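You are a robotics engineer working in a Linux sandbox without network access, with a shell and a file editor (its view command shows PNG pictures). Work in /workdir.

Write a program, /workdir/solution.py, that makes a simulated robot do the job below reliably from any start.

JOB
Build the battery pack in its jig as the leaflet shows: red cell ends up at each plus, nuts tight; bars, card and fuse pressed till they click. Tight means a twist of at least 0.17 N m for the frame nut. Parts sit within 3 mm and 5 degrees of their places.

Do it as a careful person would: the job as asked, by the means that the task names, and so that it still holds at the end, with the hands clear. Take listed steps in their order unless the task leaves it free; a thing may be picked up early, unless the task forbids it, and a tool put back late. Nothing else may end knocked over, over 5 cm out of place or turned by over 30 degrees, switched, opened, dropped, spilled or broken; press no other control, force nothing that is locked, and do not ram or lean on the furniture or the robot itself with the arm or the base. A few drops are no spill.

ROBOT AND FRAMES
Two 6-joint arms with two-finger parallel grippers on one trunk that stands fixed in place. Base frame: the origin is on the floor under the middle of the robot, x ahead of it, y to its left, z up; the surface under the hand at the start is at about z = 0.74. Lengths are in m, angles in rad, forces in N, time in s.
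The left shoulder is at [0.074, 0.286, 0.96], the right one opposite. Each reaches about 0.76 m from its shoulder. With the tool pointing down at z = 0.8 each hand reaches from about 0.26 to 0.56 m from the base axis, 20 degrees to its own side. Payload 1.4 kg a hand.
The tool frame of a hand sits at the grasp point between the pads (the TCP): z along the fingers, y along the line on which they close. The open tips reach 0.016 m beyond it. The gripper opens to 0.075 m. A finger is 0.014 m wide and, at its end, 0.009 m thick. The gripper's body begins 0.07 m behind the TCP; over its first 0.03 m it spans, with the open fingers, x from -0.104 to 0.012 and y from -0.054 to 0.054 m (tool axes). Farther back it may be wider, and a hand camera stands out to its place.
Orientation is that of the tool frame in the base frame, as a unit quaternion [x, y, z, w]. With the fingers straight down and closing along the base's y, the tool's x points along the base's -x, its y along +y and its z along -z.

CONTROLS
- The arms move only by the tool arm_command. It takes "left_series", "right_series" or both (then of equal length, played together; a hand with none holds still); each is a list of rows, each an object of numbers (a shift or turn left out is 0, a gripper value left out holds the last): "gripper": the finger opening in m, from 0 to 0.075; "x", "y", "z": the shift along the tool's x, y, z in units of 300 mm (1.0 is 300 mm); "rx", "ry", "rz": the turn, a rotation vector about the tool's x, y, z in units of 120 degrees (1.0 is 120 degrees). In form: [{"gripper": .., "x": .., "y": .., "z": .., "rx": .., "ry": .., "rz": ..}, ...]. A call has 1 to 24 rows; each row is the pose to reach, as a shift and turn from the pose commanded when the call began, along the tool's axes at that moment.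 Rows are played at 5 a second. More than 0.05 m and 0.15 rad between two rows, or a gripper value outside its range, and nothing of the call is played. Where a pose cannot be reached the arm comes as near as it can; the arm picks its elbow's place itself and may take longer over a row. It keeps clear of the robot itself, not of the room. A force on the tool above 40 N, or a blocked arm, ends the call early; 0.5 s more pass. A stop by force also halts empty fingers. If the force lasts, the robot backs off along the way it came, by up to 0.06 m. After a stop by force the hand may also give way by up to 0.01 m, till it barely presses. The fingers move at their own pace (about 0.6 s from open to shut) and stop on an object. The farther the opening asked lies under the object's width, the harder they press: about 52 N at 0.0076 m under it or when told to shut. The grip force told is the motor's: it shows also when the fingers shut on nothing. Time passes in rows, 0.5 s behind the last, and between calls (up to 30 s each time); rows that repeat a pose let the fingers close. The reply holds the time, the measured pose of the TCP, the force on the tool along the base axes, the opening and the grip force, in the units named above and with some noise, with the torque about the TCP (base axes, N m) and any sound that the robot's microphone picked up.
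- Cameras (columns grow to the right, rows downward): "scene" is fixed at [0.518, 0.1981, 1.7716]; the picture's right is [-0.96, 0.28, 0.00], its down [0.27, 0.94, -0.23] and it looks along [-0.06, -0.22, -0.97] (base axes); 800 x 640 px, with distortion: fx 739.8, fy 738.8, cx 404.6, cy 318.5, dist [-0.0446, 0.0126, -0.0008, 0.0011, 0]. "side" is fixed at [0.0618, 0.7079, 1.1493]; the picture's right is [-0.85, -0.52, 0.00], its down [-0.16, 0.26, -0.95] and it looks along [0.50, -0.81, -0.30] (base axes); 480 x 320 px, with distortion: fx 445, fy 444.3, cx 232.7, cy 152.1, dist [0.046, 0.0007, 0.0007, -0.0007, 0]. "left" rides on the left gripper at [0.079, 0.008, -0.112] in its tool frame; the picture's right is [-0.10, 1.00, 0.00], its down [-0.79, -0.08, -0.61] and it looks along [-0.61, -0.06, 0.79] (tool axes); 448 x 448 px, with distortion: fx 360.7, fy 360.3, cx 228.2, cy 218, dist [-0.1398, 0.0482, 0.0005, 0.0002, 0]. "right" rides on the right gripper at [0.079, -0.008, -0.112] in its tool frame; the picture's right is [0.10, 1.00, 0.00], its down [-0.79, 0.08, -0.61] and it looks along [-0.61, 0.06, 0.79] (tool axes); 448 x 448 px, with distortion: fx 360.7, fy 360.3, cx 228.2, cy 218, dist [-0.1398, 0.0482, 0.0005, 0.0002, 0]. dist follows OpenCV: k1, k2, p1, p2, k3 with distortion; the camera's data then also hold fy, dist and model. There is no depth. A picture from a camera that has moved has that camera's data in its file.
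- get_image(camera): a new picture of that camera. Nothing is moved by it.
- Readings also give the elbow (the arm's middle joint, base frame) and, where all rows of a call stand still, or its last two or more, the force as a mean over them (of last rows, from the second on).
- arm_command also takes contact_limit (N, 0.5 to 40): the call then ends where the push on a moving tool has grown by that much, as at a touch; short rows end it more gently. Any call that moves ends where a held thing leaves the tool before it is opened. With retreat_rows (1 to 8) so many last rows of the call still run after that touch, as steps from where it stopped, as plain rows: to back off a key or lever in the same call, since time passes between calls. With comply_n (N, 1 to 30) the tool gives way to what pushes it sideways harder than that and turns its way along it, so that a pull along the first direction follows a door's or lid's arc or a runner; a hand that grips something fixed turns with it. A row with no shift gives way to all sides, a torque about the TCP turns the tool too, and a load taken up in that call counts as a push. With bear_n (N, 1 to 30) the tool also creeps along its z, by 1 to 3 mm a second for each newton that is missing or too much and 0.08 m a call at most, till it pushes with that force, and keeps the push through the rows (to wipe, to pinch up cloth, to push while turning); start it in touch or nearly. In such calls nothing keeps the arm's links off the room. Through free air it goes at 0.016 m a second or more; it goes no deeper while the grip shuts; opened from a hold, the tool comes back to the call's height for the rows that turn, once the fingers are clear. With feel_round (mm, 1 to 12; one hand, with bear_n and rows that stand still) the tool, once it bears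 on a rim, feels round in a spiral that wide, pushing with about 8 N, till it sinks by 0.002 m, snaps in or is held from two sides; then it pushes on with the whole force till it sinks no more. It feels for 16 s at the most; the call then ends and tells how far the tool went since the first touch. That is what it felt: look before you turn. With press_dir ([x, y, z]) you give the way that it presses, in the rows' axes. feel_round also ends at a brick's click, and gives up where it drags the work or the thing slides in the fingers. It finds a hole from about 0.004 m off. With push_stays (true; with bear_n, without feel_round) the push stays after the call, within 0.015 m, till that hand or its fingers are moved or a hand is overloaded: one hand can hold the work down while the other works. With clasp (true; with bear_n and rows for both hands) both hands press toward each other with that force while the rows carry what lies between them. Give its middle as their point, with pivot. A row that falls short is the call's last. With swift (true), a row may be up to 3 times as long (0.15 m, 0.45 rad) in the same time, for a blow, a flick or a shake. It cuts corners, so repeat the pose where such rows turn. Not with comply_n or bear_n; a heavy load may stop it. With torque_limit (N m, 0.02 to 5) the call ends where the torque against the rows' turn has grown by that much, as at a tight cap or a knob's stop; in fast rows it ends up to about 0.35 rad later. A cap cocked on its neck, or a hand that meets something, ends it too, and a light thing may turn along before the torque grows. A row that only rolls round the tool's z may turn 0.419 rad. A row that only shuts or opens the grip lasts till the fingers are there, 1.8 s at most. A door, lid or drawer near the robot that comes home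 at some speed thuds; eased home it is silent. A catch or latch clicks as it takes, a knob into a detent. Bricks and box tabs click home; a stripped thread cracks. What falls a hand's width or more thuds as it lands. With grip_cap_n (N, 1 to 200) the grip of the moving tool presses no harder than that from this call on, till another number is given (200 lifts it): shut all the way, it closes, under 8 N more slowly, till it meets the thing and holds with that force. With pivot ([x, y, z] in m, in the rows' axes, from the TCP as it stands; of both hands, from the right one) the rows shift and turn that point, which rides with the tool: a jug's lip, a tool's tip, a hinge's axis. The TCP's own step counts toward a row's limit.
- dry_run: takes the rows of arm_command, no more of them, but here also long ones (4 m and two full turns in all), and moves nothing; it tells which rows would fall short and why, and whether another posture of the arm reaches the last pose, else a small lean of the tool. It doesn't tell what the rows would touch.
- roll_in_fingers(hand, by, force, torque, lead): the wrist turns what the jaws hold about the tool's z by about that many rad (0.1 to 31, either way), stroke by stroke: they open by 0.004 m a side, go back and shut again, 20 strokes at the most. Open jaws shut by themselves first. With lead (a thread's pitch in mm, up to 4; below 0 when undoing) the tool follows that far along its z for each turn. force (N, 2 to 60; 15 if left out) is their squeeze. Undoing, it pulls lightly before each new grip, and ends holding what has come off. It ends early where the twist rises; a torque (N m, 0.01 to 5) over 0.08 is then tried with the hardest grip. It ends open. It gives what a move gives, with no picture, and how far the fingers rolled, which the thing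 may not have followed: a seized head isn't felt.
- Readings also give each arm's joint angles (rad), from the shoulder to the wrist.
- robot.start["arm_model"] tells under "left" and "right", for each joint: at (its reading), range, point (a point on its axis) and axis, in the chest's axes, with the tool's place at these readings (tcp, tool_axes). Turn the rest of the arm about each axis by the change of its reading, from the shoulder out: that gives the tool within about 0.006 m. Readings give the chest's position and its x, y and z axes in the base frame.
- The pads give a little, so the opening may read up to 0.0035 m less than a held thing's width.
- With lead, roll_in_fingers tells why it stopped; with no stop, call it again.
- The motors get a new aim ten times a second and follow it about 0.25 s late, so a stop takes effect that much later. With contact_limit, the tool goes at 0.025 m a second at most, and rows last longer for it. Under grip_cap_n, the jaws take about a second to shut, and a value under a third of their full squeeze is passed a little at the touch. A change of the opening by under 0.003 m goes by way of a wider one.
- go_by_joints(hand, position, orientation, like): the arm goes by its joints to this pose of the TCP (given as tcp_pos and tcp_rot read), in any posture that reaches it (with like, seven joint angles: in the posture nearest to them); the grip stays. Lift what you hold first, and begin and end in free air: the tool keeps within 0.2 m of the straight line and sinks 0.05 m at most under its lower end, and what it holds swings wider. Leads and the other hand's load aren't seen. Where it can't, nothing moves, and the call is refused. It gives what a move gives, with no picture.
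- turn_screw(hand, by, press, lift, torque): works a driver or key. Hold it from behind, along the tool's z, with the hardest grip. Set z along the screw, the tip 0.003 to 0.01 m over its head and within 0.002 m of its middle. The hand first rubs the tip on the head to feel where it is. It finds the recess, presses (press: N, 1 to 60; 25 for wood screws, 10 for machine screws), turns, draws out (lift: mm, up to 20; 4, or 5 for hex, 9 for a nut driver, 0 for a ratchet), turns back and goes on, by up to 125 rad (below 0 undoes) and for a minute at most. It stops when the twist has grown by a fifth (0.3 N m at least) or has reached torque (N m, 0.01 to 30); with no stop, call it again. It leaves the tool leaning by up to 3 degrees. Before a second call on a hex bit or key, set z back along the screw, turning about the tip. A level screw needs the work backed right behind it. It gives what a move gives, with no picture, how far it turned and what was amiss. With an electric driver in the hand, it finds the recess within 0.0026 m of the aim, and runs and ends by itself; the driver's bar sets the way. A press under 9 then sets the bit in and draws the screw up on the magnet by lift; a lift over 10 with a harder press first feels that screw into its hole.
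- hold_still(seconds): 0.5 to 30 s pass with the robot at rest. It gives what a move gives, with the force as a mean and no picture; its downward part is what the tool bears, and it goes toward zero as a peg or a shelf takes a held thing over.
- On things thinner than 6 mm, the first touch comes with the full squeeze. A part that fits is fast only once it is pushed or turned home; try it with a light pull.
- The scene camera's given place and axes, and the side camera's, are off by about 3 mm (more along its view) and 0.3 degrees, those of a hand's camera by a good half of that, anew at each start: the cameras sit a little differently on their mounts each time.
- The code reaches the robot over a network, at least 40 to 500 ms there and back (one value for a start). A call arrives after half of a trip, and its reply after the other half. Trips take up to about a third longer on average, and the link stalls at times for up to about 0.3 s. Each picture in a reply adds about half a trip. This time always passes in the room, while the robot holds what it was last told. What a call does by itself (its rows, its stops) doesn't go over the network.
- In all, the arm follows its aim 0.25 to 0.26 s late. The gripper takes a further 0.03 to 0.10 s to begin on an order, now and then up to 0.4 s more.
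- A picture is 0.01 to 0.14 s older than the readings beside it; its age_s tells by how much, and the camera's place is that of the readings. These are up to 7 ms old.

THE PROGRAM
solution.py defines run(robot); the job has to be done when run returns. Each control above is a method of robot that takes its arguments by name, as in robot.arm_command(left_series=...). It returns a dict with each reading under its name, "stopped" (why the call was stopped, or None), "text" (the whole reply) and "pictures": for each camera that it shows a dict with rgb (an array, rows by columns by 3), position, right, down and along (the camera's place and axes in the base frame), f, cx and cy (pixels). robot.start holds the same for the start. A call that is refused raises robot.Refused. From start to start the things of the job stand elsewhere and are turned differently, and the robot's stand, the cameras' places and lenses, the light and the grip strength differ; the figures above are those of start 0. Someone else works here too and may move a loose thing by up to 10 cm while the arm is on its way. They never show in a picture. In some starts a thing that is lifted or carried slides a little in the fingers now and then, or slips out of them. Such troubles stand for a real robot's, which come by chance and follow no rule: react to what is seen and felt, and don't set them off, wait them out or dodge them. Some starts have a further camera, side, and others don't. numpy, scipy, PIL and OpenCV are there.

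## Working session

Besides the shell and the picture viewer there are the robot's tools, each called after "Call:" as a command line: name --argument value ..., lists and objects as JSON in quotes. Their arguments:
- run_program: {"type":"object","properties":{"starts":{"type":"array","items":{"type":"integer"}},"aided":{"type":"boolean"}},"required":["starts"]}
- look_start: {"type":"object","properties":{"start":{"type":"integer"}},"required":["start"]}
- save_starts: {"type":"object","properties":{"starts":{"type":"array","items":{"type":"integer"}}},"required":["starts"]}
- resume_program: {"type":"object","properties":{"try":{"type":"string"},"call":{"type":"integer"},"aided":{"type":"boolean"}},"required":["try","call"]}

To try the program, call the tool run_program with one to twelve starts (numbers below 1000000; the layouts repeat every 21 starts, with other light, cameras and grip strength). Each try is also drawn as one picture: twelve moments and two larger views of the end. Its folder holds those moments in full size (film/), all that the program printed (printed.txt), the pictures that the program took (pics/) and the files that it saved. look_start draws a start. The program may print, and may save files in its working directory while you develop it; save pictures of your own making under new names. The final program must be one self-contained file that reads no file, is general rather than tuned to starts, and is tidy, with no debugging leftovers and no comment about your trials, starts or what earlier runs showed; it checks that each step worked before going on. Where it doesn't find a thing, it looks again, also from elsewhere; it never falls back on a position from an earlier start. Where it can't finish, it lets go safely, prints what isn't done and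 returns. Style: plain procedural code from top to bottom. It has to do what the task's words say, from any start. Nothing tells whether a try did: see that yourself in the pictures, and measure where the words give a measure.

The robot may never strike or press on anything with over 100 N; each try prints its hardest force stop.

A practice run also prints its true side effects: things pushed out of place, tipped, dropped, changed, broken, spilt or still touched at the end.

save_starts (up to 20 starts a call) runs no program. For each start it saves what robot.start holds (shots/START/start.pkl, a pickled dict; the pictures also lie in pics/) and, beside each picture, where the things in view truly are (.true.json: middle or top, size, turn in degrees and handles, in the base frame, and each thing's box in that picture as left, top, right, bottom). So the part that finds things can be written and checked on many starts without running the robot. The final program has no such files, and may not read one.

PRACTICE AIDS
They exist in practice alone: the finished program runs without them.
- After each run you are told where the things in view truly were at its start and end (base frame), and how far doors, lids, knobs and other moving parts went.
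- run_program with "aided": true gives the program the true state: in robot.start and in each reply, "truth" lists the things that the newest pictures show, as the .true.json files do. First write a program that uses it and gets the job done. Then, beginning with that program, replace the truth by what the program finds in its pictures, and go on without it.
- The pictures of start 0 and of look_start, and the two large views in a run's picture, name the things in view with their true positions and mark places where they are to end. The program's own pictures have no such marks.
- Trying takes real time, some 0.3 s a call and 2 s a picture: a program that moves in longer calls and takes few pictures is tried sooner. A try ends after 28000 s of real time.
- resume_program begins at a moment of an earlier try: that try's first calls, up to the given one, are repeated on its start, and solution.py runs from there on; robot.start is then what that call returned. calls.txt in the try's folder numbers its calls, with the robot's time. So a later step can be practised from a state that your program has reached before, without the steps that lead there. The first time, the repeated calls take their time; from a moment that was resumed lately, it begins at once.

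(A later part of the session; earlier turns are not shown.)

```bash
cd /workdir && awk '/SEAT card/{f=1} f' runs/034_start318/log.txt | head -40 | cut -c1-230; echo; awk '/SEAT card/{f=1} f' runs/034_start347/log.txt | head -100 | cut -c1-230
```

```text
SEAT card 61 real 2216
FETCH fuse 0 0.3
  749 t1414 arm_ r n20 d[380.8 -194.2 -14.4] got[379.6 -193.4 -11.6] F[2.7 0.3 0.6] gap65.6  
  750 t1415 arm_ r n3 d[0.0 0.0 -0.0] got[-0.1 0.3 -2.6] F[2.4 0.1 -0.3] gap52.6  
  751 look r hand [0.2 0.5 0.1 0.1 0.0 -0.0] 
  752 t1418 arm_ r n4 d[1.4 -3.6 -20.7] got[1.4 -4.3 -17.8] F[-0.7 -0.2 1.5] gap52.6  
  753 look r hand [0.3 0.3 0.2 0.0 0.1 0.0] 
  754 t1420 arm_ r n4 d[0.0 0.2 -22.5] got[-0.9 0.2 -22.9] F[-0.1 -0.7 2.0] gap52.6  
  755 t1421 arm_ r n2 d[0.9 -0.1 0.5] got[3.0 0.6 0.8] F[-4.6 0.1 0.2] gap52.6  
  756 t1422 arm_ r n2 d[-2.1 -0.7 -0.3] got[-0.7 -1.7 -0.6] F[-2.5 0.3 0.8] gap52.6  
  757 t1424 arm_ r n2 d[-1.4 1.0 0.3] got[-1.2 1.4 0.4] F[-7.5 0.0 1.7] gap52.6  
  758 t1425 arm_ r n3 d[-0.0 0.0 0.0] got[-0.1 0.1 0.1] F[-5.0 0.7 0.8] gap30.7  
  759 t1427 arm_ r n3 d[0.0 0.0 -0.0] got[0.0 0.2 0.3] F[3.1 -0.2 0.3] gap52.8  
LOSE fuse [697.2 -328.6 742.2]
TROUBLE the fingers missed the fuse
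CLEAR HANDS
  760 t1429 arm_ r n4 d[-0.1 0.2 39.8] got[-2.2 0.5 35.7] F[-0.1 -0.1 -0.9] gap52.8  
  762 t1435 arm_ r n20 d[-504.0 -202.6 188.6] got[-502.7 -205.4 191.3] F[2.0 -2.0 1.6] gap52.8  
   search fuse 1.25 None [(np.float64(0.93), '[401.3 -202.6 846.1]', np.float64(-0.7)), (np.float64(0.83), '[396.9 -202.2 827.6]', np.float64(0.0))]
   search fuse 1 None [(np.float64(0.93), '[401.3 -202.6 846.1]', np.float64(-0.7)), (np.float64(0.83), '[396.9 -202.2 827.6]', np.float64(0.0))]
  764 t1444 arm_ r n11 d[241.7 247.6 -97.6] got[240.9 251.6 -97.0] F[-2.8 -0.2 -0.1] gap52.8  
  765 t1446 arm_ r n3 d[-0.0 0.0 -0.0] got[-0.2 0.5 -1.8] F[1.3 0.3 0.8] gap74.4  
  766 look r hand [-0.3 -0.3 -0.1 0.0 -0.0 0.1] 
   search fuse 1.05 None [(np.float64(0.93), '[597.1 -127.8 742.2]', np.float64(0.0)), (np.float64(0.8), '[725.1 -319.8 746.2]', np.float64(0.0))]
  767 t1450 arm_ r n5 d[3.0 -145.7 1.8] got[1.7 -146.3 4.0] F[0.6 -0.1 1.4] gap74.4  
  768 look r hand [-0.1 -0.6 0.1 0.2 0.0 0.1] 
   search fuse 1.05 None [(np.float64(0.85), '[727.1 -321.8 746.2]', np.float64(0.0)), (np.float64(0.68), '[727.1 -321.8 742.2]', np.float64(0.0))]
  769 t1456 arm_ r n9 d[-3.9 283.0 -2.5] got[-3.6 282.8 -2.4] F[-3.0 -2.2 0.0] gap74.4  
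  770 look r hand [0.0 0.7 -0.6 -0.1 -0.2 -0.1] 
   search fuse 1.05 None []
  771 t1461 arm_ r n6 d[-95.4 -141.5 -1.0] got[-97.9 -141.3 -0.2] F[2.5 -0.4 -0.2] gap74.4  
  772 look r hand [-1.7 0.0 -0.2 -0.1 -0.3 0.0] holder 0.87/0.82[-0.4 0.2 0.2 -0.0 0.0 -0.1] card 0.62/0.51[-1.0 0.7 0.0 -0.0 0.0 -0.0]
   search fuse 1.05 None []
  773 t1465 arm_ r n5 d[3.5 -141.1 -0.4] got[4.1 -141.3 -2.9] F[-2.7 1.3 -0.7] gap74.4  
  774 look r hand [-1.0 -0.2 -1.0 0.2 -0.3 0.1] 
   search fuse 1.05 None [(np.float64(0.78), '[375.1 -519.8 742.1]', np.float64(0.0)), (np.float64(0.65), '[390.9 -562.2 742.1]', np.float64(0.0))]
  775 t1471 arm_ r n9 d[-5.6 281.1 2.3] got[-4.8 279.0 3.4] F[-4.0 -1.5 -1.1] gap74.4  
  776 look r hand [-1.8 0.7 -1.1 -0.2 -0.2 -0.0] card 0.72/0.59[-0.1 -0.4 0.1 0.0 0.1 -0.2]
   search fuse 1.05 None [(np.float64(0.85), '[348.0 -12.7 772.2]', np.float64(0.0)), (np.float64(0.61), '[350.5 -208.2 764.3]', np.float64(0.0))]
  777 t1477 arm_ r n13 d[-141.7 -381.9 92.9] got[-142.5 -381.8 90.7] F[1.9 -2.2 1.2] gap74.4  

SEAT card 115 real 2101
PICK w28 to node lean 0.00 fuse right at[410.0 -341.1 744.4] cost 33.1 pitch 15/15 pad[-7.6 0.0 22.0]
  640 t1262 arm_ l n23 d[-151.3 592.4 147.5] got[-151.1 592.1 146.9] F[0.1 -1.2 -1.5] gap0.0  
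  641 t1266 arm_ r n11 d[229.3 178.1 -175.5] got[229.3 177.1 -173.6] F[0.6 -1.3 1.6] gap0.0  
  642 t1267 arm_ r n3 d[-0.0 0.0 -0.0] got[-0.4 -0.7 -1.5] F[-1.6 0.4 0.4] gap42.3  
  643 look r hand [-0.4 0.1 -0.6 0.1 0.0 -0.1] 
  644 t1270 arm_ r n4 d[0.3 1.6 -20.9] got[-0.0 1.5 -20.2] F[-1.6 0.2 0.8] gap42.3  
  645 look r hand [-0.5 -0.6 -0.4 0.2 0.0 -0.0] 
  646 t1272 arm_ r n4 d[0.3 0.5 -21.1] got[-0.0 1.5 -21.0] F[-0.6 -0.4 1.0] gap42.3  
  647 t1273 arm_ r n2 d[0.2 -1.2 0.1] got[-0.2 -1.3 -0.6] F[-1.3 1.3 1.0] gap42.3  
  648 t1275 arm_ r n3 d[0.0 -0.0 0.0] got[0.4 -0.4 -0.2] F[-1.7 0.6 3.6] gap27.6  
  649 t1276 arm_ r n4 d[0.0 0.5 39.9] got[-0.6 0.3 36.1] F[0.4 -0.6 -1.2] gap27.6  
PUT fuse [376.0 -294.8 744.4]
  650 t1281 arm_ r n19 d[-44.2 82.0 -17.6] got[-44.1 82.1 -15.9] F[2.4 0.1 -1.2] gap27.6  
  651 look r hand [1.4 -0.6 -0.3 0.1 -0.0 0.1] fuse 0.61/0.62[0.3 -0.0 -0.2 -0.0 0.1 0.1]
  652 t1283 arm_ r n3 d[-0.4 1.2 -10.0] got[-0.7 1.9 -8.6] F[-0.9 0.1 0.1] gap27.6  
  653 t1286 arm_ r n11 d[0.0 -0.1 -13.0] got[0.3 -0.8 -13.0] F[0.1 -0.1 2.7] gap27.6 {'contact_limit': 5} stopped in row 11 (right hand): the force on the tool changed by as much as was asked; the commanded pose now lies on the ro
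      lower fuse [-0.3 0.6 12.5] -> [0.0 0.2 -0.6][-0.2 0.1 0.2]
  654 t1288 arm_ r n3 d[-0.0 -0.0 -0.0] got[0.7 0.6 -0.9] F[-0.4 -0.4 1.4] gap34.3  
  655 t1289 arm_ r n3 d[-0.0 0.3 24.9] got[-1.1 -0.8 23.4] F[0.8 0.0 -2.0] gap34.3  
  656 look r hand [-0.1 -0.1 0.0 0.1 0.0 -0.2] fuse 0.87/0.82[-0.0 -0.8 -0.0 -0.4 -0.0 -0.0]
PICK w28 to holder lean 0.27 fuse right at[376.8 -295.0 744.4] cost 23.6 pitch -10/80 pad[-5.2 0.0 26.0]
  658 t1296 arm_ r n6 d[0.8 11.1 11.4] got[-0.1 13.9 13.7] F[-0.3 0.0 1.1] gap34.3  
  659 t1298 arm_ r n3 d[-0.0 -0.0 -0.0] got[-0.7 -0.2 -0.7] F[-1.8 -0.7 0.0] gap42.3  
  660 look r hand [-0.4 -0.8 -0.8 0.3 -0.2 -0.1] fuse 0.99/0.95[0.0 0.4 0.3 -0.0 0.0 0.0]
  661 t1300 arm_ r n4 d[0.2 -2.4 -22.3] got[2.0 -0.4 -22.2] F[0.3 -0.5 1.4] gap42.3  
  662 look r hand [-0.0 -0.3 -0.5 0.1 -0.1 -0.2] 
  663 t1303 arm_ r n4 d[-1.9 -1.9 -20.4] got[-2.4 -2.1 -20.2] F[0.8 -0.2 1.0] gap42.3  
  664 t1304 arm_ r n2 d[0.7 0.6 -0.1] got[-0.1 0.7 -0.9] F[-2.0 -0.3 1.9] gap42.3  
  665 t1305 arm_ r n2 d[0.8 -0.1 0.8] got[1.4 0.1 0.5] F[0.8 -0.1 -0.4] gap42.3  
  666 t1306 arm_ r n3 d[-0.0 0.0 -0.0] got[0.1 -0.4 0.5] F[0.6 0.4 -0.1] gap27.6  
  667 t1308 arm_ r n4 d[0.1 0.3 39.9] got[1.2 -1.6 39.5] F[0.0 -0.4 -2.0] gap27.6  
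  668 t1315 arm_ r n24 d[-46.9 315.5 70.0] got[-49.7 317.3 69.6] F[-0.7 0.1 1.2] gap27.6  
  669 t1316 arm_ r n3 d[-0.4 -0.3 -39.5] got[0.4 -1.4 -38.6] F[-0.5 0.0 1.4] gap27.6  
    AIM [-1.2 0.0] 12.2
  670 look r hand [-0.4 -1.4 1.0 0.4 -0.2 -0.0] holder 0.83/0.48[1.4 -0.9 0.2 0.0 0.1 0.1] card 0.59/0.65[-0.6 0.3 0.2 0.1 -0.0 -0.0] plus cell 0.62/0.62[-0.4 -0.0 0.1 0.1 0.2 -0.0] red bar 0.76/0.95[0.8 1.0 -0.2 0.0 -0.0 -0.1] fu
  671 t1319 arm_ r n3 d[1.2 0.8 -14.3] got[1.4 0.9 -13.3] F[-0.9 1.3 0.7] gap27.6  
  672 look r hand [0.1 1.0 -0.2 -0.0 0.1 -0.2] holder 0.87/0.46[-0.2 1.1 0.3 -0.0 0.0 0.1] fuse 0.80/0.84[-0.3 -0.0 -0.0 0.1 0.1 0.0]
  673 t1321 arm_ r n2 d[0.1 -0.3 -3.1] got[-0.4 -0.3 -3.3] F[0.4 -0.8 1.0] gap27.6  
  674 t1323 arm_ r n10 d[-0.2 -0.0 -11.9] got[1.2 1.2 -5.6] F[-0.9 -0.5 -0.5] gap27.6 {'contact_limit': 5} stopped in row 9 (right hand): the force on the tool changed by as much as was asked; the commanded pose now lies on the ro
  675 t1325 arm_ r n5 d[-0.1 -0.0 -6.3] got[0.5 -1.0 0.5] F[0.9 1.1 -0.8] gap27.6 {'contact_limit': 7} stopped in row 5 (right hand): the force on the tool changed by as much as was asked; the commanded pose now lies on the row's 
      lower fuse [-2.5 0.2 14.6] -> [-0.4 0.7 9.5][0.8 14.6 -0.6]
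  676 look r hand [0.4 -0.0 0.4 0.1 -0.0 -0.2] card 0.66/0.81[-0.5 0.3 0.2 0.1 -0.0 0.1] fuse 0.75/0.84[-0.2 -0.0 0.0 -0.0 0.2 0.0]
      in? True fuse out 10.0 [-0.2 0.3 9.1][0.6 14.6 -0.6]
  677 t1328 arm_ r n3 d[-0.0 0.0 -0.0] got[-1.0 -0.3 -0.1] F[-0.1 -0.5 -1.0] gap34.6  
  678 t1329 arm_ r n3 d[0.0 -0.0 24.9] got[0.3 0.5 24.3] F[0.4 -0.6 -1.9] gap34.6  
  679 look r hand [1.2 -0.4 0.2 0.1 -0.1 -0.3] fuse 0.67/0.72[-0.9 -0.0 -0.3 0.0 0.2 0.0]
   search fuse 0.8 True [(np.float64(1.16), '[353.2 37.3 767.6]', np.float64(1.0)), (np.float64(1.08), '[354.3 37.0 762.5]', np.float64(1.0))]
      in? False fuse out 9.9 [-2.0 0.3 9.1][0.6 14.9 -0.4]
      in? False fuse out 9.9 [-2.0 0.3 9.1][0.6 14.9 -0.4]
PICK w28 to holder lean 0.17 fuse right at[352.4 37.3 767.6] cost 24.4 pitch 60/75 pad[-3.0 0.0 26.0]
  681 t1337 arm_ r n5 d[1.2 0.5 17.6] got[0.8 -0.5 19.3] F[0.6 -0.8 1.5] gap34.6  
  682 t1339 arm_ r n3 d[-0.0 -0.0 0.0] got[0.0 -0.1 -0.2] F[-0.2 0.6 1.1] gap42.6  
  683 look r hand [-0.1 -0.2 0.5 0.1 -0.0 0.0] fuse 0.76/0.76[-0.7 0.0 -0.1 -0.1 0.0 0.3]
  684 t1342 arm_ r n4 d[-1.1 1.4 -21.5] got[-1.4 1.4 -21.5] F[0.5 0.3 0.9] gap42.6  
  685 look r hand [-0.5 -0.9 1.1 0.3 -0.1 -0.2] 
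  686 t1344 arm_ r n3 d[-1.0 0.9 -19.7] got[-0.9 1.0 -18.7] F[0.3 -0.5 1.7] gap42.6  
  687 t1345 arm_ r n3 d[0.0 0.0 0.0] got[-0.8 0.6 -1.4] F[-0.9 -2.1 1.0] gap27.4  
  688 t1347 arm_ r n11 d[0.0 -0.0 7.0] got[0.1 -0.4 0.5] F[1.2 0.1 -0.6] gap27.4 {'contact_limit': 3} stopped in row 5 (right hand): the force on the tool changed by as much as was asked; the commanded pose now lies on the row's l
  689 t1349 arm_ r n10 d[-0.1 0.4 6.5] got[-0.2 0.4 0.4] F[-0.2 -1.6 -0.6] gap27.4 {'contact_limit': 3} stopped in row 4 (right hand): the force on the tool changed by as much as was asked; the commanded pose now lies on the row's
  690 t1351 arm_ r n9 d[0.1 0.0 6.1] got[0.3 -0.4 1.5] F[-0.4 -1.5 1.6] gap27.4 {'contact_limit': 3} stopped in row 6 (right hand): the force on the tool changed by as much as was asked; the commanded pose now lies on the row's li
  691 t1352 arm_ r n7 d[-0.2 0.4 4.6] got[0.9 -0.6 0.2] F[-0.3 1.5 -0.4] gap27.4 {'contact_limit': 3} stopped in row 4 (right hand): the force on the tool changed by as much as was asked; the commanded pose now lies on the row's l
  692 t1353 arm_ r n7 d[-1.1 1.0 4.4] got[-0.7 0.7 0.3] F[-1.2 -1.6 0.5] gap27.4 {'contact_limit': 3} stopped in row 3 (right hand): the force on the tool changed by as much as was asked; the commanded pose now lies on the row's l
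  693 t1355 arm_ r n3 d[0.0 -0.0 0.0] got[0.6 -0.8 -0.1] F[0.4 0.8 -0.2] gap34.8  
TROUBLE the fuse holds against a pull
CLEAR HANDS
  694 t1357 arm_ r n4 d[0.1 -0.0 39.9] got[0.4 0.1 38.2] F[0.6 -0.4 -1.8] gap34.8  
      in? False fuse out 11.6 [-3.1 1.1 10.7][0.8 14.8 0.3]
      in? False fuse out 11.6 [-3.1 1.1 10.7][0.8 14.8 0.3]
PICK w28 to holder lean 0.17 fuse right at[351.4 38.3 769.3] cost 36.1 pitch 60/75 pad[-3.0 0.0 26.0]
  696 t1362 arm_ r n3 d[-0.3 0.5 0.8] got[-1.2 1.8 2.3] F[-0.3 0.2 0.9] gap34.8  
  697 t1364 arm_ r n3 d[-0.0 -0.0 -0.0] got[0.2 -0.1 0.1] F[-0.4 -0.2 0.5] gap42.4  
  698 look r hand [0.1 -1.1 1.2 0.3 -0.0 0.1] fuse 0.66/0.90[2.1 -0.9 1.1 -0.6 -1.3 -0.3]
  699 t1366 arm_ r n4 d[1.1 -0.8 -20.5] got[-0.1 0.0 -20.1] F[-0.5 0.2 1.9] gap42.4  
  700 look r hand [-0.3 -0.2 1.1 0.2 -0.0 -0.1] fuse 0.77/0.73[-0.2 -0.1 0.4 -0.3 -0.8 -0.7]
  701 t1369 arm_ r n4 d[-0.2 -1.0 -20.1] got[-0.2 -1.0 -20.6] F[0.1 -1.2 1.2] gap42.4  
  702 t1370 arm_ r n3 d[-0.0 0.0 0.0] got[0.6 -1.3 -0.6] F[0.0 -0.1 -0.1] gap0.2  
  703 t1372 arm_ r n3 d[0.0 -0.0 -0.0] got[0.1 -0.1 0.0] F[0.2 0.9 -0.4] gap42.5  
LOSE fuse [353.7 37.3 770.2]
TROUBLE the fingers missed the fuse
CLEAR HANDS
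  704 t1374 arm_ r n4 d[0.1 -0.0 39.9] got[-0.1 0.8 39.8] F[0.5 -0.1 -2.0] gap42.5  
  706 t1379 arm_ r n21 d[-143.4 -585.1 137.7] got[-144.9 -585.2 137.6] F[0.4 -1.2 -1.1] gap42.5  
   search fuse 1.25 None [(np.float64(0.84), '[403.0 97.5 762.6]', np.float64(0.0)), (np.float64(0.79), '[501.1 -297.0 746.1]', np.float64(1.0))]
   search fuse 1 None [(np.float64(0.84), '[403.0 97.5 762.6]', np.float64(0.0)), (np.float64(0.79), '[501.1 -297.0 746.1]', np.float64(1.0))]
  708 t1391 arm_ l n18 d[56.7 -548.6 -93.1] got[57.4 -547.8 -92.2] F[0.7 -0.7 0.0] gap0.0  
  709 t1393 arm_ l n3 d[-0.0 -0.0 -0.0] got[-0.6 -0.1 0.1] F[0.8 -1.0 0.2] gap74.9  
  710 look l hand [-0.3 -0.9 -1.9 0.3 -0.1 0.1] 
   search fuse 1.05 True [(np.float64(1.05), '[341.1 37.1 774.3]', np.float64(0.0)), (np.float64(0.99), '[354.3 37.1 767.6]', np.float64(1.0))]
  711 t1400 arm_ l n18 d[-55.7 548.2 90.9] got[-54.6 549.2 87.7] F[1.6 1.8 1.3] gap74.9  
      in? False fuse out 16.6 [-6.8 1.1 16.0][0.4 91.3 -0.1]
LOSE fuse [347.6 38.2 774.7]
TROUBLE the fuse cannot be reached
CLEAR HANDS
   search fuse 1.25 None [(np.float64(0.81), '[403.0 97.5 762.6]', np.float64(0.0)), (np.float64(0.79), '[501.1 -297.0 746.1]', np.float64(1.0))]
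   search fuse 1 None [(np.float64(0.81), '[403.0 97.5 762.6]', np.float64(0.0)), (np.float64(0.79), '[501.1 -297.0 746.1]', np.float64(1.0))]
  715 t1419 arm_ l n19 d[155.3 -549.8 -86.1] got[152.3 -550.6 -84.1] F[-2.5 2.2 -1.0] gap74.9  
  716 look l hand [-0.9 -1.3 -0.8 0.1 -0.1 0.1] red bar 0.76/0.92[0.8 0.1 -0.1 0.0 0.0 0.1]
   search fuse 1.05 None [(np.float64(1.03), '[340.9 37.1 774.2]', np.float64(0.0)), (np.float64(0.86), '[354.2 37.1 760.6]', np.float64(1.0))]
  717 t1424 arm_ l n4 d[-98.4 2.3 -5.8] got[-96.6 2.8 -8.1] F[2.9 -2.4 0.2] gap74.9  
```

```bash
cd /workdir && awk '/SEAT fram/{f=1} f' runs/034_start341/log.txt | sed -n '1,24p;150,330p' | cut -c1-230
```

```text
SEAT fram 105 real 926
PICK w23 to holder lean 0.00 nut left at[352.4 177.0 737.1] cost 0.1 pitch 15/15 pad[-0.0 -0.0 11.0]
  318 t584 arm_ r n22 d[-193.3 -456.8 124.8] got[-190.4 -458.3 121.9] F[0.6 -0.4 -1.2] gap37.3  
  319 t588 arm_ l n13 d[155.8 -359.0 -186.5] got[155.0 -358.2 -186.3] F[-0.2 0.5 1.7] gap36.9  
  320 look l hand [-0.6 -0.1 -0.7 0.2 0.1 -0.1] nut 0.94/0.89[0.3 0.2 -0.0 0.0 0.0 0.0]
  321 t590 arm_ l n4 d[0.7 -1.1 -20.9] got[1.1 -2.0 -20.0] F[-0.5 0.8 1.5] gap36.9  
  322 look l hand [-1.0 0.1 0.2 -0.1 0.0 -0.2] 
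  323 t592 arm_ l n4 d[-1.0 -0.2 -20.8] got[-1.8 -0.6 -20.4] F[-0.4 -0.6 1.7] gap36.9  
  324 t593 arm_ l n2 d[1.0 0.6 -0.2] got[0.2 1.1 -0.8] F[-1.4 0.9 2.1] gap36.9  
  325 t594 arm_ l n2 d[0.8 -0.5 0.6] got[1.6 -1.0 0.4] F[-0.9 0.4 0.9] gap36.9  
  326 t595 arm_ l n2 d[-0.7 0.5 0.2] got[-0.4 0.5 0.0] F[1.1 -0.5 0.1] gap36.9  
  327 t597 arm_ l n3 d[0.0 0.0 0.0] got[0.6 1.2 -0.1] F[0.6 -0.6 0.5] gap21.1  
  328 t598 arm_ l n4 d[-0.0 0.7 39.9] got[-0.9 0.2 38.8] F[-0.5 0.5 -2.0] gap21.1  
  329 t601 arm_ l n17 d[38.4 -140.6 84.6] got[14.4 -46.1 56.5] F[2.6 -1.4 0.1] gap0.1  stopped in row 8 (left hand): the held thing left the tool; the commanded pose is now the measured one stopped in row 8 (left hand): the held t
TROUBLE the nut slipped out of the fingers
CLEAR HANDS
LOSE nut [366.2 129.8 831.3]
  330 t602 arm_ l n3 d[0.0 0.0 0.0] got[0.5 0.4 -0.1] F[-0.8 1.4 -0.4] gap29.2  
  331 t604 arm_ l n4 d[0.0 0.8 40.0] got[-0.1 0.6 38.9] F[0.3 -0.2 -0.7] gap29.2  
  333 t608 arm_ l n14 d[-168.6 405.1 89.2] got[-169.2 405.0 90.1] F[0.5 1.0 -0.8] gap29.2  
   search nut 1.25 None [(np.float64(1.11), '[352.1 170.5 742.5]', np.float64(0.6)), (np.float64(1.03), '[346.0 164.0 737.3]', np.float64(1.0))]
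   search nut 1 True [(np.float64(1.11), '[352.1 170.5 742.5]', np.float64(0.6)), (np.float64(1.03), '[346.0 164.0 737.3]', np.float64(1.0))]
      in? False nut out -80.5 [-36.9 135.4 -80.5][14.3 -50.4 57.8]
PICK w23 to holder lean 0.00 nut left at[380.3 118.9 737.3] cost 0.3 pitch 10/10 pad[0.0 0.0 11.0]
PICK w23 to holder lean 0.00 nut right at[346.7 171.0 743.1] cost 1.6 pitch 37/-15 pad[-0.0 0.0 11.0]
  443 t860 arm_ l n17 d[-193.9 503.2 92.4] got[-192.5 504.0 94.5] F[2.4 2.2 1.2] gap40.5  
  444 t866 arm_ r n24 d[137.2 705.5 -136.2] got[137.1 704.8 -135.6] F[-0.4 -0.6 1.1] gap37.3  
  445 t867 arm_ r n2 d[-0.6 0.3 -37.1] got[0.0 2.2 -35.6] F[1.1 1.9 1.0] gap37.3  
  446 look r hand [1.4 0.8 0.3 -0.1 0.1 -0.1] nut 0.57/0.73[-0.0 -0.4 0.5 -0.0 0.5 -0.0]
   search nut 1.05 True [(np.float64(1.02), '[348.4 175.5 742.9]', np.float64(0.6)), (np.float64(1.0), '[346.5 170.5 743.2]', np.float64(0.6))]
  447 t872 arm_ r n4 d[0.5 -0.8 -21.0] got[-0.0 -1.6 -23.5] F[-1.9 -2.0 1.5] gap37.3  
  448 look r hand [-1.0 1.9 -0.5 -0.2 -0.0 -0.2] nut 0.63/0.75[0.7 0.0 0.0 0.1 -0.4 0.0]
  449 t874 arm_ r n3 d[2.6 -0.2 -18.6] got[3.4 -0.5 -19.1] F[-1.9 -2.8 1.7] gap37.3  
  450 t875 arm_ r n2 d[-1.0 0.5 0.7] got[-0.8 1.1 0.3] F[0.1 -0.3 0.5] gap37.3  
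  451 t877 arm_ r n3 d[0.0 0.0 0.0] got[0.7 1.3 1.4] F[-0.9 0.4 0.1] gap22.3  
  452 t878 arm_ r n4 d[0.4 -0.5 39.8] got[0.0 -1.9 36.1] F[-1.1 0.0 -1.7] gap22.3  
  453 t884 arm_ r n24 d[57.1 -319.7 88.4] got[57.5 -320.1 88.2] F[-0.1 0.6 -1.7] gap22.3  
  454 t886 arm_ r n6 d[-6.4 -32.8 -16.5] got[-8.4 -33.3 -14.1] F[-0.3 0.1 1.4] gap22.3  
    AIM [0.0 0.0] 13.9
  455 look r hand [-0.7 0.1 0.5 -0.2 -0.1 -0.2] holder 0.95/0.62[-0.5 -0.4 -0.8 0.2 -0.1 0.1] nut 0.53/0.86[0.0 -0.3 -0.3 0.8 -0.0 -0.0]
  456 t888 arm_ r n3 d[0.7 0.5 -17.3] got[0.2 0.7 -18.3] F[0.7 0.3 0.3] gap22.3  
  457 look r hand [0.1 -1.0 -1.0 -0.1 0.2 -0.0] nut 0.56/0.87[0.0 0.1 -0.2 0.4 0.0 -0.0]
  458 t891 arm_ r n2 d[1.4 0.5 -2.1] got[1.5 1.6 -2.5] F[-3.9 0.1 1.2] gap22.3  
  459 t892 arm_ r n2 d[-0.2 -1.1 0.4] got[0.2 -1.0 0.4] F[1.0 0.7 -0.2] gap22.3  
  460 t893 arm_ r n2 d[-0.4 -0.1 0.0] got[-0.6 0.2 -0.5] F[2.7 -0.1 -0.8] gap22.3  
  461 t895 arm_ r n13 d[-0.1 0.0 -16.4] got[-0.3 0.4 -0.3] F[2.2 0.7 2.2] gap22.3 {'contact_limit': 5} stopped in row 4 (right hand): the force on the tool changed by as much as was asked; the commanded pose now lies on the row's 
  462 t896 arm_ r n13 d[-0.1 0.0 -16.1] got[-0.3 0.4 0.3] F[2.2 -0.2 0.5] gap22.3 {'contact_limit': 5} stopped in row 4 (right hand): the force on the tool changed by as much as was asked; the commanded pose now lies on the row's 
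      lower nut [-0.2 0.5 15.9] -> [-0.7 1.5 15.8][0.8 -0.1 0.0]
  463 t913 arm_ r n10 d[-0.0 0.0 0.0] got[-0.6 -0.7 -2.5] F[0.0 -3.0 10.6] gap22.3 {'bear_n': 8, 'press_dir': [-0.29184487945985643, -0.009834790918851205, 0.9564150998497685], 'feel_round': 4}  the right tool went since the first
  464 t914 arm_ r n2 d[0.7 2.2 4.0] got[0.1 -0.2 0.7] F[-1.6 -0.6 3.9] gap22.3  
  465 t916 arm_ r n2 d[-2.8 1.6 1.9] got[-0.3 0.7 0.6] F[-1.2 -0.6 1.7] gap22.3  
      bear_down nut [-0.7 1.5 15.8] -> [-1.3 2.2 14.4][3.8 0.0 0.0]
  466 look r hand [-0.8 -0.1 -1.6 -0.4 -0.0 0.1] holder 0.98/0.62[0.0 0.3 0.3 -0.0 -0.1 0.5] nut 0.50/0.89[0.0 0.1 -0.1 0.2 0.0 -0.0]
      in? False nut out 15.1 [-1.8 0.4 15.1][3.7 -0.4 -0.7]
  467 t918 arm_ r n2 d[0.1 0.0 9.0] got[0.1 -2.2 4.8] F[1.5 -0.1 0.4] gap22.3  
    AIM [0.0 0.0] 14.1
  468 look r hand [-0.2 -1.0 0.2 0.1 -0.1 -0.1] nut 0.53/0.89[0.0 0.1 -0.1 0.3 0.0 0.0]
  469 t920 arm_ r n2 d[3.2 4.0 0.4] got[4.2 3.8 1.3] F[-2.2 -0.2 -0.2] gap22.3  
  470 look r hand [-0.4 0.2 -1.4 -0.2 0.0 0.1] nut 0.53/0.87[0.0 0.0 -0.1 0.2 0.0 0.0]
  471 t922 arm_ r n2 d[-1.2 0.9 -4.5] got[-0.8 0.7 -4.5] F[-2.8 -0.3 0.0] gap22.3  
  472 t923 arm_ r n14 d[-0.1 0.0 -17.0] got[-0.3 -0.1 -1.0] F[-1.3 -0.2 0.6] gap22.3 {'contact_limit': 5} stopped in row 3 (right hand): the force on the tool changed by as much as was asked; the commanded pose now lies on the row
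  473 t925 arm_ r n13 d[-0.1 0.0 -16.1] got[-0.7 0.9 -0.1] F[-1.2 -1.6 0.3] gap22.3 {'contact_limit': 7} stopped in row 4 (right hand): the force on the tool changed by as much as was asked; the commanded pose now lies on the row'
      lower nut [0.3 -0.1 16.5] -> [-0.7 0.8 15.4][0.2 0.4 0.0]
  474 t939 arm_ r n10 d[0.0 -0.0 0.0] got[-0.1 12.8 -12.6] F[-0.5 -0.5 1.1] gap22.3 {'bear_n': 8, 'press_dir': [-0.29591044364018354, 0.0024572148617370173, 0.9552125268440483], 'feel_round': 4} stopped in row 10 (right hand): it 
      bear_down nut [-0.7 0.8 15.4] -> [-0.7 15.2 1.5][4.2 -0.9 -0.2]
  475 look r hand [-0.2 -0.2 -0.7 -0.1 -0.3 -0.3] holder 0.88/0.62[-0.4 -0.7 0.2 -0.1 -0.0 0.1] nut 0.49/0.88[0.0 0.1 -0.1 0.4 0.0 0.0]
      in? False nut out 1.6 [-0.4 15.2 1.6][3.7 -1.2 -0.1]
  476 t942 arm_ r n3 d[0.2 0.0 22.5] got[-1.7 -0.5 20.2] F[1.0 0.1 -1.6] gap22.3  
    AIM [-1.3 0.0] 14.1
  477 look r hand [0.4 -0.5 -0.5 0.0 0.1 0.0] holder 0.97/0.61[0.0 0.5 0.2 0.0 -0.0 -0.1] nut 0.53/0.88[-0.0 0.0 -0.1 0.2 0.0 -0.0]
  478 t944 arm_ r n3 d[2.1 -13.3 -2.8] got[3.9 -12.5 -1.9] F[0.7 0.1 -0.8] gap22.3  
  479 t945 arm_ r n2 d[-1.9 -0.4 -0.5] got[-2.0 0.1 -1.1] F[1.6 0.2 0.1] gap22.3  
  480 look r hand [0.1 -0.3 -1.3 -0.1 0.2 0.1] nut 0.56/0.88[-0.0 0.0 -0.1 0.1 0.0 0.0]
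  481 t947 arm_ r n2 d[0.3 -0.3 -3.1] got[0.1 -0.4 -1.4] F[-0.5 0.1 -0.3] gap22.3  
  482 t948 arm_ r n2 d[0.3 0.2 -1.6] got[0.4 -0.8 -2.8] F[-2.1 -0.2 0.5] gap22.3  
  483 t949 arm_ r n2 d[-0.2 0.9 1.3] got[-0.5 1.5 0.8] F[3.0 0.0 0.3] gap22.3  
  484 t950 arm_ r n2 d[0.3 -0.5 0.6] got[0.1 -0.4 0.1] F[0.9 -0.2 -2.3] gap22.3  
  485 t952 arm_ r n13 d[-0.1 0.0 -16.6] got[1.0 0.1 -1.2] F[-0.9 -0.3 1.5] gap22.3 {'contact_limit': 5} stopped in row 5 (right hand): the force on the tool changed by as much as was asked; the commanded pose now lies on the row's
  486 t954 arm_ r n12 d[-0.1 0.0 -15.3] got[-0.3 0.5 0.1] F[-1.7 -0.9 -0.5] gap22.3 {'contact_limit': 5} stopped in row 4 (right hand): the force on the tool changed by as much as was asked; the commanded pose now lies on the row'
      lower nut [-1.4 0.1 16.1] -> [-0.6 0.9 14.8][0.5 -0.3 -0.1]
  487 t964 arm_ r n10 d[-0.0 0.0 0.0] got[12.6 -6.1 -6.8] F[2.3 -0.6 3.5] gap22.3 {'bear_n': 8, 'press_dir': [-0.3092231658434153, -0.010082981620054042, 0.9509360478956638], 'feel_round': 4} stopped in row 10 (right hand): it san
  488 t965 arm_ r n2 d[3.8 1.3 1.8] got[0.5 0.2 0.4] F[1.4 -1.0 0.8] gap22.3  
      bear_down nut [-0.6 0.9 14.8] -> [12.8 -4.1 7.7][2.9 -0.4 -0.2]
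  489 look r hand [-2.3 -0.2 0.4 0.1 -0.3 0.0] holder 0.92/0.63[0.5 -0.3 -0.2 0.0 -0.2 0.2] nut 0.46/0.89[0.0 0.0 -0.1 0.1 0.0 0.0]
      in? False nut out 6.7 [12.5 -6.0 6.7][2.5 -0.3 -0.4]
  490 t967 arm_ r n3 d[0.0 0.0 17.3] got[2.4 0.9 15.6] F[-0.4 -0.6 -1.9] gap22.3  
    AIM [1.3 0.0] 14.1
  491 look r hand [-1.0 0.2 0.3 -0.1 -0.1 -0.1] nut 0.50/0.89[-0.0 0.0 -0.0 0.1 0.0 -0.0]
  492 t970 arm_ r n3 d[-13.5 6.7 -2.7] got[-12.0 6.6 -2.7] F[2.6 -0.2 -1.1] gap22.3  
  493 look r hand [-0.7 -0.4 -0.6 -0.1 0.2 0.0] nut 0.55/0.89[-0.0 0.0 -0.0 0.1 0.0 -0.0]
  494 t972 arm_ r n2 d[-1.1 1.0 -3.0] got[-1.3 1.9 -1.1] F[-1.9 -0.6 0.1] gap22.3  
  495 t973 arm_ r n2 d[-0.0 -1.0 -1.8] got[0.4 -1.0 -1.5] F[-0.1 0.5 0.9] gap22.3  
  496 t975 arm_ r n14 d[-0.1 0.0 -17.4] got[-1.9 -0.1 -3.9] F[-0.7 -0.5 1.0] gap22.3 {'contact_limit': 5} stopped in row 6 (right hand): the force on the tool changed by as much as was asked; the commanded pose now lies on the row
  497 t976 arm_ r n11 d[-0.0 0.0 -13.6] got[-0.3 0.6 -0.1] F[-2.7 -0.1 -0.5] gap22.3 {'contact_limit': 7} stopped in row 4 (right hand): the force on the tool changed by as much as was asked; the commanded pose now lies on the row
      lower nut [1.7 0.0 16.9] -> [-0.7 0.9 13.1][0.4 0.9 -0.0]
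  498 t990 arm_ r n10 d[0.0 0.0 0.0] got[0.4 13.1 -12.8] F[0.6 0.4 1.6] gap22.2 {'bear_n': 8, 'press_dir': [-0.3177740933394814, 0.008693325071793637, 0.9481266010936864], 'feel_round': 4} stopped in row 10 (right hand): it sank a
      bear_down nut [-0.7 0.9 13.1] -> [-0.2 15.6 0.4][4.0 -0.9 -0.5]
  499 look r hand [0.2 -0.3 -1.2 -0.1 -0.0 -0.2] nut 0.49/0.88[0.0 0.1 -0.1 0.3 0.0 -0.0]
      in? False nut out 1.3 [-0.3 15.1 1.3][3.8 -1.2 -0.6]
  500 t993 arm_ r n3 d[0.2 0.0 22.8] got[-0.9 -0.3 19.8] F[0.3 -0.1 -1.2] gap22.2  
    AIM [0.0 1.2] 14.1
  501 look r hand [-0.6 -0.4 -0.4 -0.0 -0.0 0.1] nut 0.53/0.88[-0.0 0.0 -0.0 0.1 0.0 0.0]
  502 t995 arm_ r n3 d[2.2 -11.6 -1.7] got[3.5 -11.9 -0.0] F[-2.0 0.9 -0.5] gap22.2  
  503 t996 arm_ r n2 d[-1.3 0.2 -1.4] got[-0.4 1.4 -0.9] F[-0.5 -0.1 0.2] gap22.2  
  504 look r hand [-0.6 0.1 -0.7 -0.1 -0.1 -0.0] nut 0.57/0.88[-0.0 0.0 -0.0 0.1 0.0 0.0]
  505 t998 arm_ r n2 d[-1.0 -0.2 -3.4] got[-1.0 -0.4 -2.6] F[-0.2 0.2 0.6] gap22.2  
  506 t1000 arm_ r n14 d[-0.1 0.0 -18.0] got[-2.5 0.6 -3.7] F[-1.3 -0.6 1.1] gap22.2 {'contact_limit': 5} stopped in row 5 (right hand): the force on the tool changed by as much as was asked; the commanded pose now lies on the row
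  507 t1001 arm_ r n11 d[-0.1 0.0 -14.3] got[-0.4 0.6 -0.2] F[-1.8 -2.6 0.9] gap22.2 {'contact_limit': 7} stopped in row 5 (right hand): the force on the tool changed by as much as was asked; the commanded pose now lies on the row
      lower nut [0.2 1.1 17.4] -> [-2.9 2.5 13.6][0.3 1.1 -0.2]
  508 t1011 arm_ r n10 d[0.0 -0.0 -0.0] got[2.9 10.4 -13.0] F[-0.7 1.0 0.1] gap22.2 {'bear_n': 8, 'press_dir': [-0.3251246835313174, 0.013613566333726531, 0.9455731653184418], 'feel_round': 4} stopped in row 10 (right hand): it sa
      bear_down nut [-2.9 2.5 13.6] -> [0.3 14.4 -0.0][4.4 0.3 -0.1]
  509 look r hand [0.4 -0.1 -1.1 -0.1 -0.1 -0.1] holder 0.97/0.61[-0.0 -0.7 0.1 0.0 -0.0 -0.1] nut 0.44/0.88[0.0 0.1 -0.0 0.3 0.0 0.0]
      in? False nut out 1.1 [0.5 15.0 1.0][4.0 0.1 0.1]
  510 t1013 arm_ r n3 d[0.2 0.0 23.0] got[-0.1 -0.1 20.1] F[1.2 -0.5 -1.0] gap22.2  
    AIM [0.0 -1.2] 14.1
  511 look r hand [-0.7 -0.6 0.2 0.1 -0.1 -0.2] holder 1.00/0.61[-0.1 -0.3 0.2 -0.0 -0.0 0.1] nut 0.54/0.88[-0.0 0.0 -0.0 0.1 0.0 0.0]
  512 t1016 arm_ r n3 d[0.5 -14.4 -0.8] got[2.1 -14.5 -0.1] F[2.2 0.1 -0.7] gap22.2  
  513 t1017 arm_ r n2 d[-1.5 0.2 -0.5] got[-1.8 0.5 -0.9] F[3.0 0.1 -0.3] gap22.2  
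  514 look r hand [-0.5 -0.7 -0.4 -0.0 -0.1 0.0] nut 0.58/0.88[-0.0 0.0 -0.0 0.0 0.0 0.0]
  515 t1019 arm_ r n2 d[0.8 0.5 -2.3] got[1.5 1.5 -1.1] F[-2.6 -0.3 0.1] gap22.2  
  516 t1020 arm_ r n2 d[-0.8 -1.0 -1.2] got[-1.7 -1.7 -2.8] F[3.2 1.1 -0.3] gap22.2  
  517 t1021 arm_ r n2 d[0.9 0.7 1.7] got[0.7 0.3 1.4] F[-0.6 0.4 -1.2] gap22.2  
  518 t1023 arm_ r n13 d[-0.1 0.0 -16.8] got[0.9 0.7 -2.7] F[-2.9 0.3 0.2] gap22.2 {'contact_limit': 5} stopped in row 7 (right hand): the force on the tool changed by as much as was asked; the commanded pose now lies on the row's
  519 t1025 arm_ r n11 d[-0.1 0.0 -14.0] got[-0.4 1.0 -0.3] F[0.8 -1.0 1.5] gap22.2 {'contact_limit': 7} stopped in row 4 (right hand): the force on the tool changed by as much as was asked; the commanded pose now lies on the row'
      lower nut [-0.1 -1.6 16.3] -> [0.4 0.3 13.2][0.5 0.0 -0.1]
  520 t1035 arm_ r n10 d[-0.0 0.0 0.0] got[13.5 -8.9 -13.8] F[1.2 0.4 1.2] gap22.2 {'bear_n': 8, 'press_dir': [-0.3304404985482421, -0.004675055572922552, 0.9438152471615288], 'feel_round': 4} stopped in row 10 (right hand): it sa
      bear_down nut [0.4 0.3 13.2] -> [14.0 -7.9 -0.7][1.6 0.0 -0.2]
  521 look r hand [-1.4 0.0 -1.5 -0.2 -0.0 0.1] holder 0.90/0.63[0.1 0.7 0.0 -0.0 -0.1 -0.0] nut 0.48/0.89[0.0 0.0 0.0 0.2 0.0 0.0]
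      in? False nut out 0.3 [14.6 -10.5 0.2][1.5 -0.1 -0.3]
  522 t1037 arm_ r n3 d[0.1 0.0 23.8] got[-0.0 0.5 21.2] F[0.6 0.9 -1.5] gap22.2  
TROUBLE the nut does not go into its place
CLEAR HANDS
  523 t1039 arm_ r n3 d[0.1 0.0 25.0] got[-0.6 0.3 24.7] F[-0.1 -0.2 -2.8] gap22.2  
PUT nut [400.0 -260.0 737.8]
  524 t1045 arm_ r n7 d[-0.5 -71.2 -114.9] got[1.2 -71.9 -112.0] F[-0.2 0.9 0.6] gap22.2  
  525 look r hand [-0.5 1.3 -0.4 -0.2 -0.1 -0.2] nut 0.54/0.90[-0.0 0.0 -0.0 0.0 0.0 0.0]
  526 t1048 arm_ r n3 d[-2.9 0.1 -11.7] got[-2.8 -0.4 -11.7] F[0.2 0.2 0.0] gap22.2  
  527 t1051 arm_ r n11 d[-0.1 -0.0 -13.0] got[-0.3 0.5 -10.1] F[-0.2 0.3 1.3] gap22.2 {'contact_limit': 5} stopped in row 11 (right hand): the force on the tool changed by as much as was asked; the commanded pose now lies on the r
  528 t1052 arm_ r n3 d[-0.0 -0.0 -2.9] got[-0.3 0.3 -0.6] F[-1.0 0.2 4.0] gap22.2 {'contact_limit': 7} 
      lower nut [-0.0 -0.6 11.0] -> [-0.9 0.4 0.4][0.2 0.5 -0.1]
  529 t1053 arm_ r n2 d[-2.6 1.6 2.1] got[-1.8 1.8 0.1] F[-2.9 0.7 2.5] gap22.2  
  530 t1055 arm_ r n3 d[-0.0 0.0 -0.0] got[-0.4 0.3 0.2] F[0.4 -0.9 0.7] gap29.0  
  531 t1056 arm_ r n3 d[0.1 0.1 25.0] got[-0.1 -0.1 23.3] F[0.6 -0.9 -1.7] gap29.0  
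  532 look r hand [-1.4 0.4 -0.1 -0.3 -0.0 0.0] fuse 0.92/0.90[0.0 -2.1 -3.2 -0.1 -0.0 0.0] nut 0.58/0.91[0.1 -1.4 -0.0 0.0 0.0 0.0]
  533 t1059 arm_ r n4 d[0.1 0.1 40.0] got[0.4 0.8 39.3] F[0.1 0.6 -0.3] gap29.0  
      in? False nut out -87.1 [10.6 -77.9 -86.9][-0.2 0.5 15.3]
      in? False nut out -87.1 [10.6 -77.9 -86.9][-0.2 0.5 15.3]
PICK w23 to holder lean 0.00 nut right at[399.2 -258.8 737.8] cost 0.0 pitch 10/11 pad[0.0 0.0 11.0]
  535 t1062 arm_ r n6 d[1.7 5.3 -18.8] got[0.7 4.3 -18.4] F[1.3 0.1 -0.1] gap29.0  
  536 t1063 arm_ r n3 d[0.0 0.0 0.0] got[-0.2 0.1 0.3] F[3.2 0.4 -0.8] gap37.2  
  537 look r hand [-0.8 -1.0 -0.1 0.1 -0.0 0.1] nut 0.56/0.81[-0.3 0.9 -0.0 -0.0 0.0 0.0]
  538 t1066 arm_ r n4 d[3.1 1.6 -21.1] got[3.9 1.5 -20.1] F[-0.2 -0.8 0.8] gap37.2  
  539 look r hand [-0.4 -0.2 -0.4 -0.1 -0.1 -0.1] 
  540 t1068 arm_ r n4 d[-0.9 0.1 -21.4] got[0.5 0.7 -21.2] F[0.3 0.5 1.2] gap37.2  
  541 t1069 arm_ r n2 d[-1.3 -0.8 -0.0] got[-1.6 -0.4 -0.7] F[-2.0 -0.2 -0.2] gap37.2  
  542 t1071 arm_ r n3 d[-0.0 -0.0 -0.0] got[0.2 0.0 0.2] F[-0.9 -0.5 0.9] gap22.4  
  543 t1072 arm_ r n4 d[0.2 -0.0 40.0] got[-0.7 -0.6 38.6] F[0.3 -0.4 -1.2] gap22.4  
  544 t1077 arm_ r n16 d[-10.6 79.8 83.2] got[-10.1 79.4 83.3] F[-2.8 -1.6 -0.6] gap22.4  
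    AIM [0.0 0.0] 13.9
  545 look r hand [0.0 -0.6 -0.8 -0.1 -0.0 0.2] holder 0.88/0.74[0.1 0.2 -0.5 -0.0 0.2 -0.2] nut 0.46/0.77[-0.0 -0.3 -0.0 0.2 0.0 -0.0]
  546 t1080 arm_ r n3 d[-0.0 1.2 -16.3] got[0.2 0.1 -15.7] F[-1.3 -0.9 0.1] gap22.4  
  547 look r hand [0.1 0.3 -0.1 -0.1 0.2 -0.2] nut 0.48/0.78[0.0 0.0 0.1 0.3 0.0 0.0]
  548 t1082 arm_ r n2 d[0.5 0.5 -3.5] got[0.6 0.6 -3.2] F[-1.3 -0.5 0.0] gap22.4  
  549 t1084 arm_ r n14 d[-0.1 0.1 -17.2] got[1.2 -0.1 -3.1] F[0.4 0.1 2.5] gap21.9 {'contact_limit': 5} stopped in row 6 (right hand): the force on the tool changed by as much as was asked; the commanded pose now lies on the row's
  550 t1085 arm_ r n11 d[-0.1 0.1 -14.1] got[-0.1 0.1 0.0] F[0.2 -0.8 2.6] gap21.9 {'contact_limit': 5} stopped in row 4 (right hand): the force on the tool changed by as much as was asked; the commanded pose now lies on the row's
      lower nut [0.2 0.1 16.6] -> [1.3 0.1 13.5][-0.1 -0.1 0.2]
  551 t1102 arm_ r n10 d[0.0 -0.0 0.0] got[-0.4 -0.4 -0.5] F[0.2 -1.1 6.4] gap21.9 {'bear_n': 8, 'press_dir': [0.17215499921958366, 0.00041732897534956886, 0.985069785385904], 'feel_round': 4}  the right tool went since the first 
  552 t1104 arm_ r n2 d[1.4 -0.7 1.5] got[0.2 0.0 0.2] F[0.4 0.5 7.1] gap21.9  
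  553 t1105 arm_ r n2 d[2.4 1.4 1.9] got[0.2 0.1 0.3] F[0.0 -0.3 2.9] gap21.9  
      bear_down nut [1.3 0.1 13.5] -> [1.4 0.7 12.9][0.4 -0.8 0.2]
  554 look r hand [-0.1 -0.2 -0.5 -0.2 0.0 0.1] holder 0.86/0.76[0.1 -0.3 -0.3 -0.0 0.1 0.0] nut 0.45/0.78[-0.0 -0.0 0.1 0.2 0.0 -0.0]
      in? False nut out 13.8 [1.1 0.8 13.8][0.7 -1.0 0.1]
  555 t1107 arm_ r n2 d[0.1 -0.0 10.1] got[1.0 -0.4 7.0] F[0.5 -0.2 -1.4] gap21.9  
    AIM [0.0 0.0] 13.9
  556 look r hand [0.7 0.1 0.4 -0.0 0.1 -0.2] nut 0.46/0.78[-0.0 -0.0 0.1 0.2 0.0 -0.0]
  557 t1109 arm_ r n2 d[-0.8 -0.0 -1.8] got[-0.2 -0.4 -0.5] F[-3.0 -1.1 -0.2] gap21.9  
  558 look r hand [-0.2 0.0 -0.6 -0.1 -0.1 -0.1] nut 0.49/0.79[-0.0 -0.0 0.1 0.2 0.0 0.0]
  559 t1111 arm_ r n2 d[-0.6 0.5 -4.5] got[-0.3 -0.2 -3.4] F[-1.4 -1.3 -0.9] gap21.9  
  560 t1112 arm_ r n2 d[-0.3 0.7 -1.1] got[-0.3 0.4 -0.3] F[0.4 -1.1 -0.9] gap21.9  
  561 t1114 arm_ r n14 d[-0.1 0.1 -17.7] got[0.0 -0.5 -2.7] F[-2.0 -0.7 -0.3] gap21.9 {'contact_limit': 5} stopped in row 5 (right hand): the force on the tool changed by as much as was asked; the commanded pose now lies on the ro
  562 t1116 arm_ r n12 d[-0.1 0.1 -14.9] got[-0.3 -0.4 -0.2] F[-2.3 -1.6 -0.2] gap21.9 {'contact_limit': 7} stopped in row 5 (right hand): the force on the tool changed by as much as was asked; the commanded pose now lies on the r
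      lower nut [-0.0 -0.3 17.2] -> [-0.3 -1.1 14.2][-0.2 -0.2 0.0]
  563 t1133 arm_ r n10 d[-0.0 0.0 -0.0] got[0.0 -1.0 -1.2] F[1.7 0.3 10.1] gap21.9 {'bear_n': 8, 'press_dir': [0.1609774811571093, 0.0038363950479392145, 0.9869506231992295], 'feel_round': 4}  the right tool went since the first t
  564 t1134 arm_ r n2 d[5.4 1.8 2.9] got[0.4 -0.1 1.0] F[1.3 0.9 4.5] gap21.9  
  565 t1135 arm_ r n2 d[3.5 2.1 1.5] got[0.2 0.7 0.0] F[-2.7 -0.7 1.5] gap21.9  
      bear_down nut [-0.3 -1.1 14.2] -> [0.3 -0.6 13.5][0.6 -1.2 0.2]
  566 look r hand [0.2 -0.0 -0.6 -0.2 0.2 0.1] nut 0.45/0.78[-0.0 -0.0 0.1 0.1 0.0 -0.0]
      in? False nut out 14.3 [-0.3 -0.6 14.3][0.9 -1.1 0.0]
  567 t1138 arm_ r n2 d[0.1 -0.0 9.6] got[4.9 0.8 7.6] F[0.8 0.6 -2.4] gap21.9  
    AIM [-1.3 0.0] 13.9
  568 look r hand [0.3 0.1 0.4 -0.1 0.1 -0.1] nut 0.44/0.77[-0.0 -0.0 0.1 0.1 0.0 -0.0]
  569 t1140 arm_ r n2 d[-5.1 0.1 -2.7] got[-3.6 -1.4 -1.6] F[-1.4 -0.8 -1.6] gap21.9  
  570 t1141 arm_ r n2 d[-1.5 1.4 -1.1] got[-0.8 1.0 -0.7] F[-0.7 -0.6 0.0] gap21.9  
  571 look r hand [-0.2 0.0 -0.6 -0.0 0.0 -0.0] nut 0.45/0.78[-0.0 -0.0 0.0 0.1 0.0 0.0]
  572 t1144 arm_ r n2 d[-0.6 0.5 -3.6] got[-1.0 0.6 -3.9] F[-1.7 -1.9 -0.9] gap21.9  
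  573 t1145 arm_ r n2 d[0.3 -0.1 0.4] got[0.2 -0.3 -0.1] F[2.8 0.3 0.2] gap21.9  
  574 t1146 arm_ r n13 d[-0.1 0.1 -16.5] got[1.5 -0.1 -1.3] F[-1.8 -0.5 0.1] gap21.9 {'contact_limit': 5} stopped in row 5 (right hand): the force on the tool changed by as much as was asked; the commanded pose now lies on the row
  575 t1148 arm_ r n12 d[-0.1 0.1 -15.1] got[-0.1 0.5 -0.2] F[2.0 0.7 4.2] gap21.9 {'contact_limit': 7} stopped in row 5 (right hand): the force on the tool changed by as much as was asked; the commanded pose now lies on the row's
      lower nut [-1.5 -0.2 15.9] -> [0.1 0.1 14.3][-0.4 -0.5 0.1]
  576 t1165 arm_ r n10 d[-0.0 0.0 -0.0] got[0.0 -1.4 -0.6] F[-2.0 -1.6 5.4] gap21.9 {'bear_n': 8, 'press_dir': [0.15844390514151008, 0.011347384194664783, 0.9873027731124053], 'feel_round': 4}  the right tool went since the first 
  577 t1166 arm_ r n2 d[-3.0 -1.9 0.8] got[-0.3 -0.2 0.1] F[1.3 1.0 7.7] gap21.9  
  578 t1168 arm_ r n2 d[4.7 2.7 2.4] got[0.8 -0.3 0.4] F[-0.8 -0.4 3.8] gap21.9  
      bear_down nut [0.1 0.1 14.3] -> [0.4 -0.9 13.7][0.4 -1.0 -0.1]
  579 look r hand [0.1 0.5 -0.6 -0.2 0.0 -0.1] nut 0.43/0.77[-0.0 -0.0 0.1 0.1 0.0 -0.0]
      in? False nut out 14.4 [-0.0 -0.1 14.4][0.5 -1.0 -0.0]
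```

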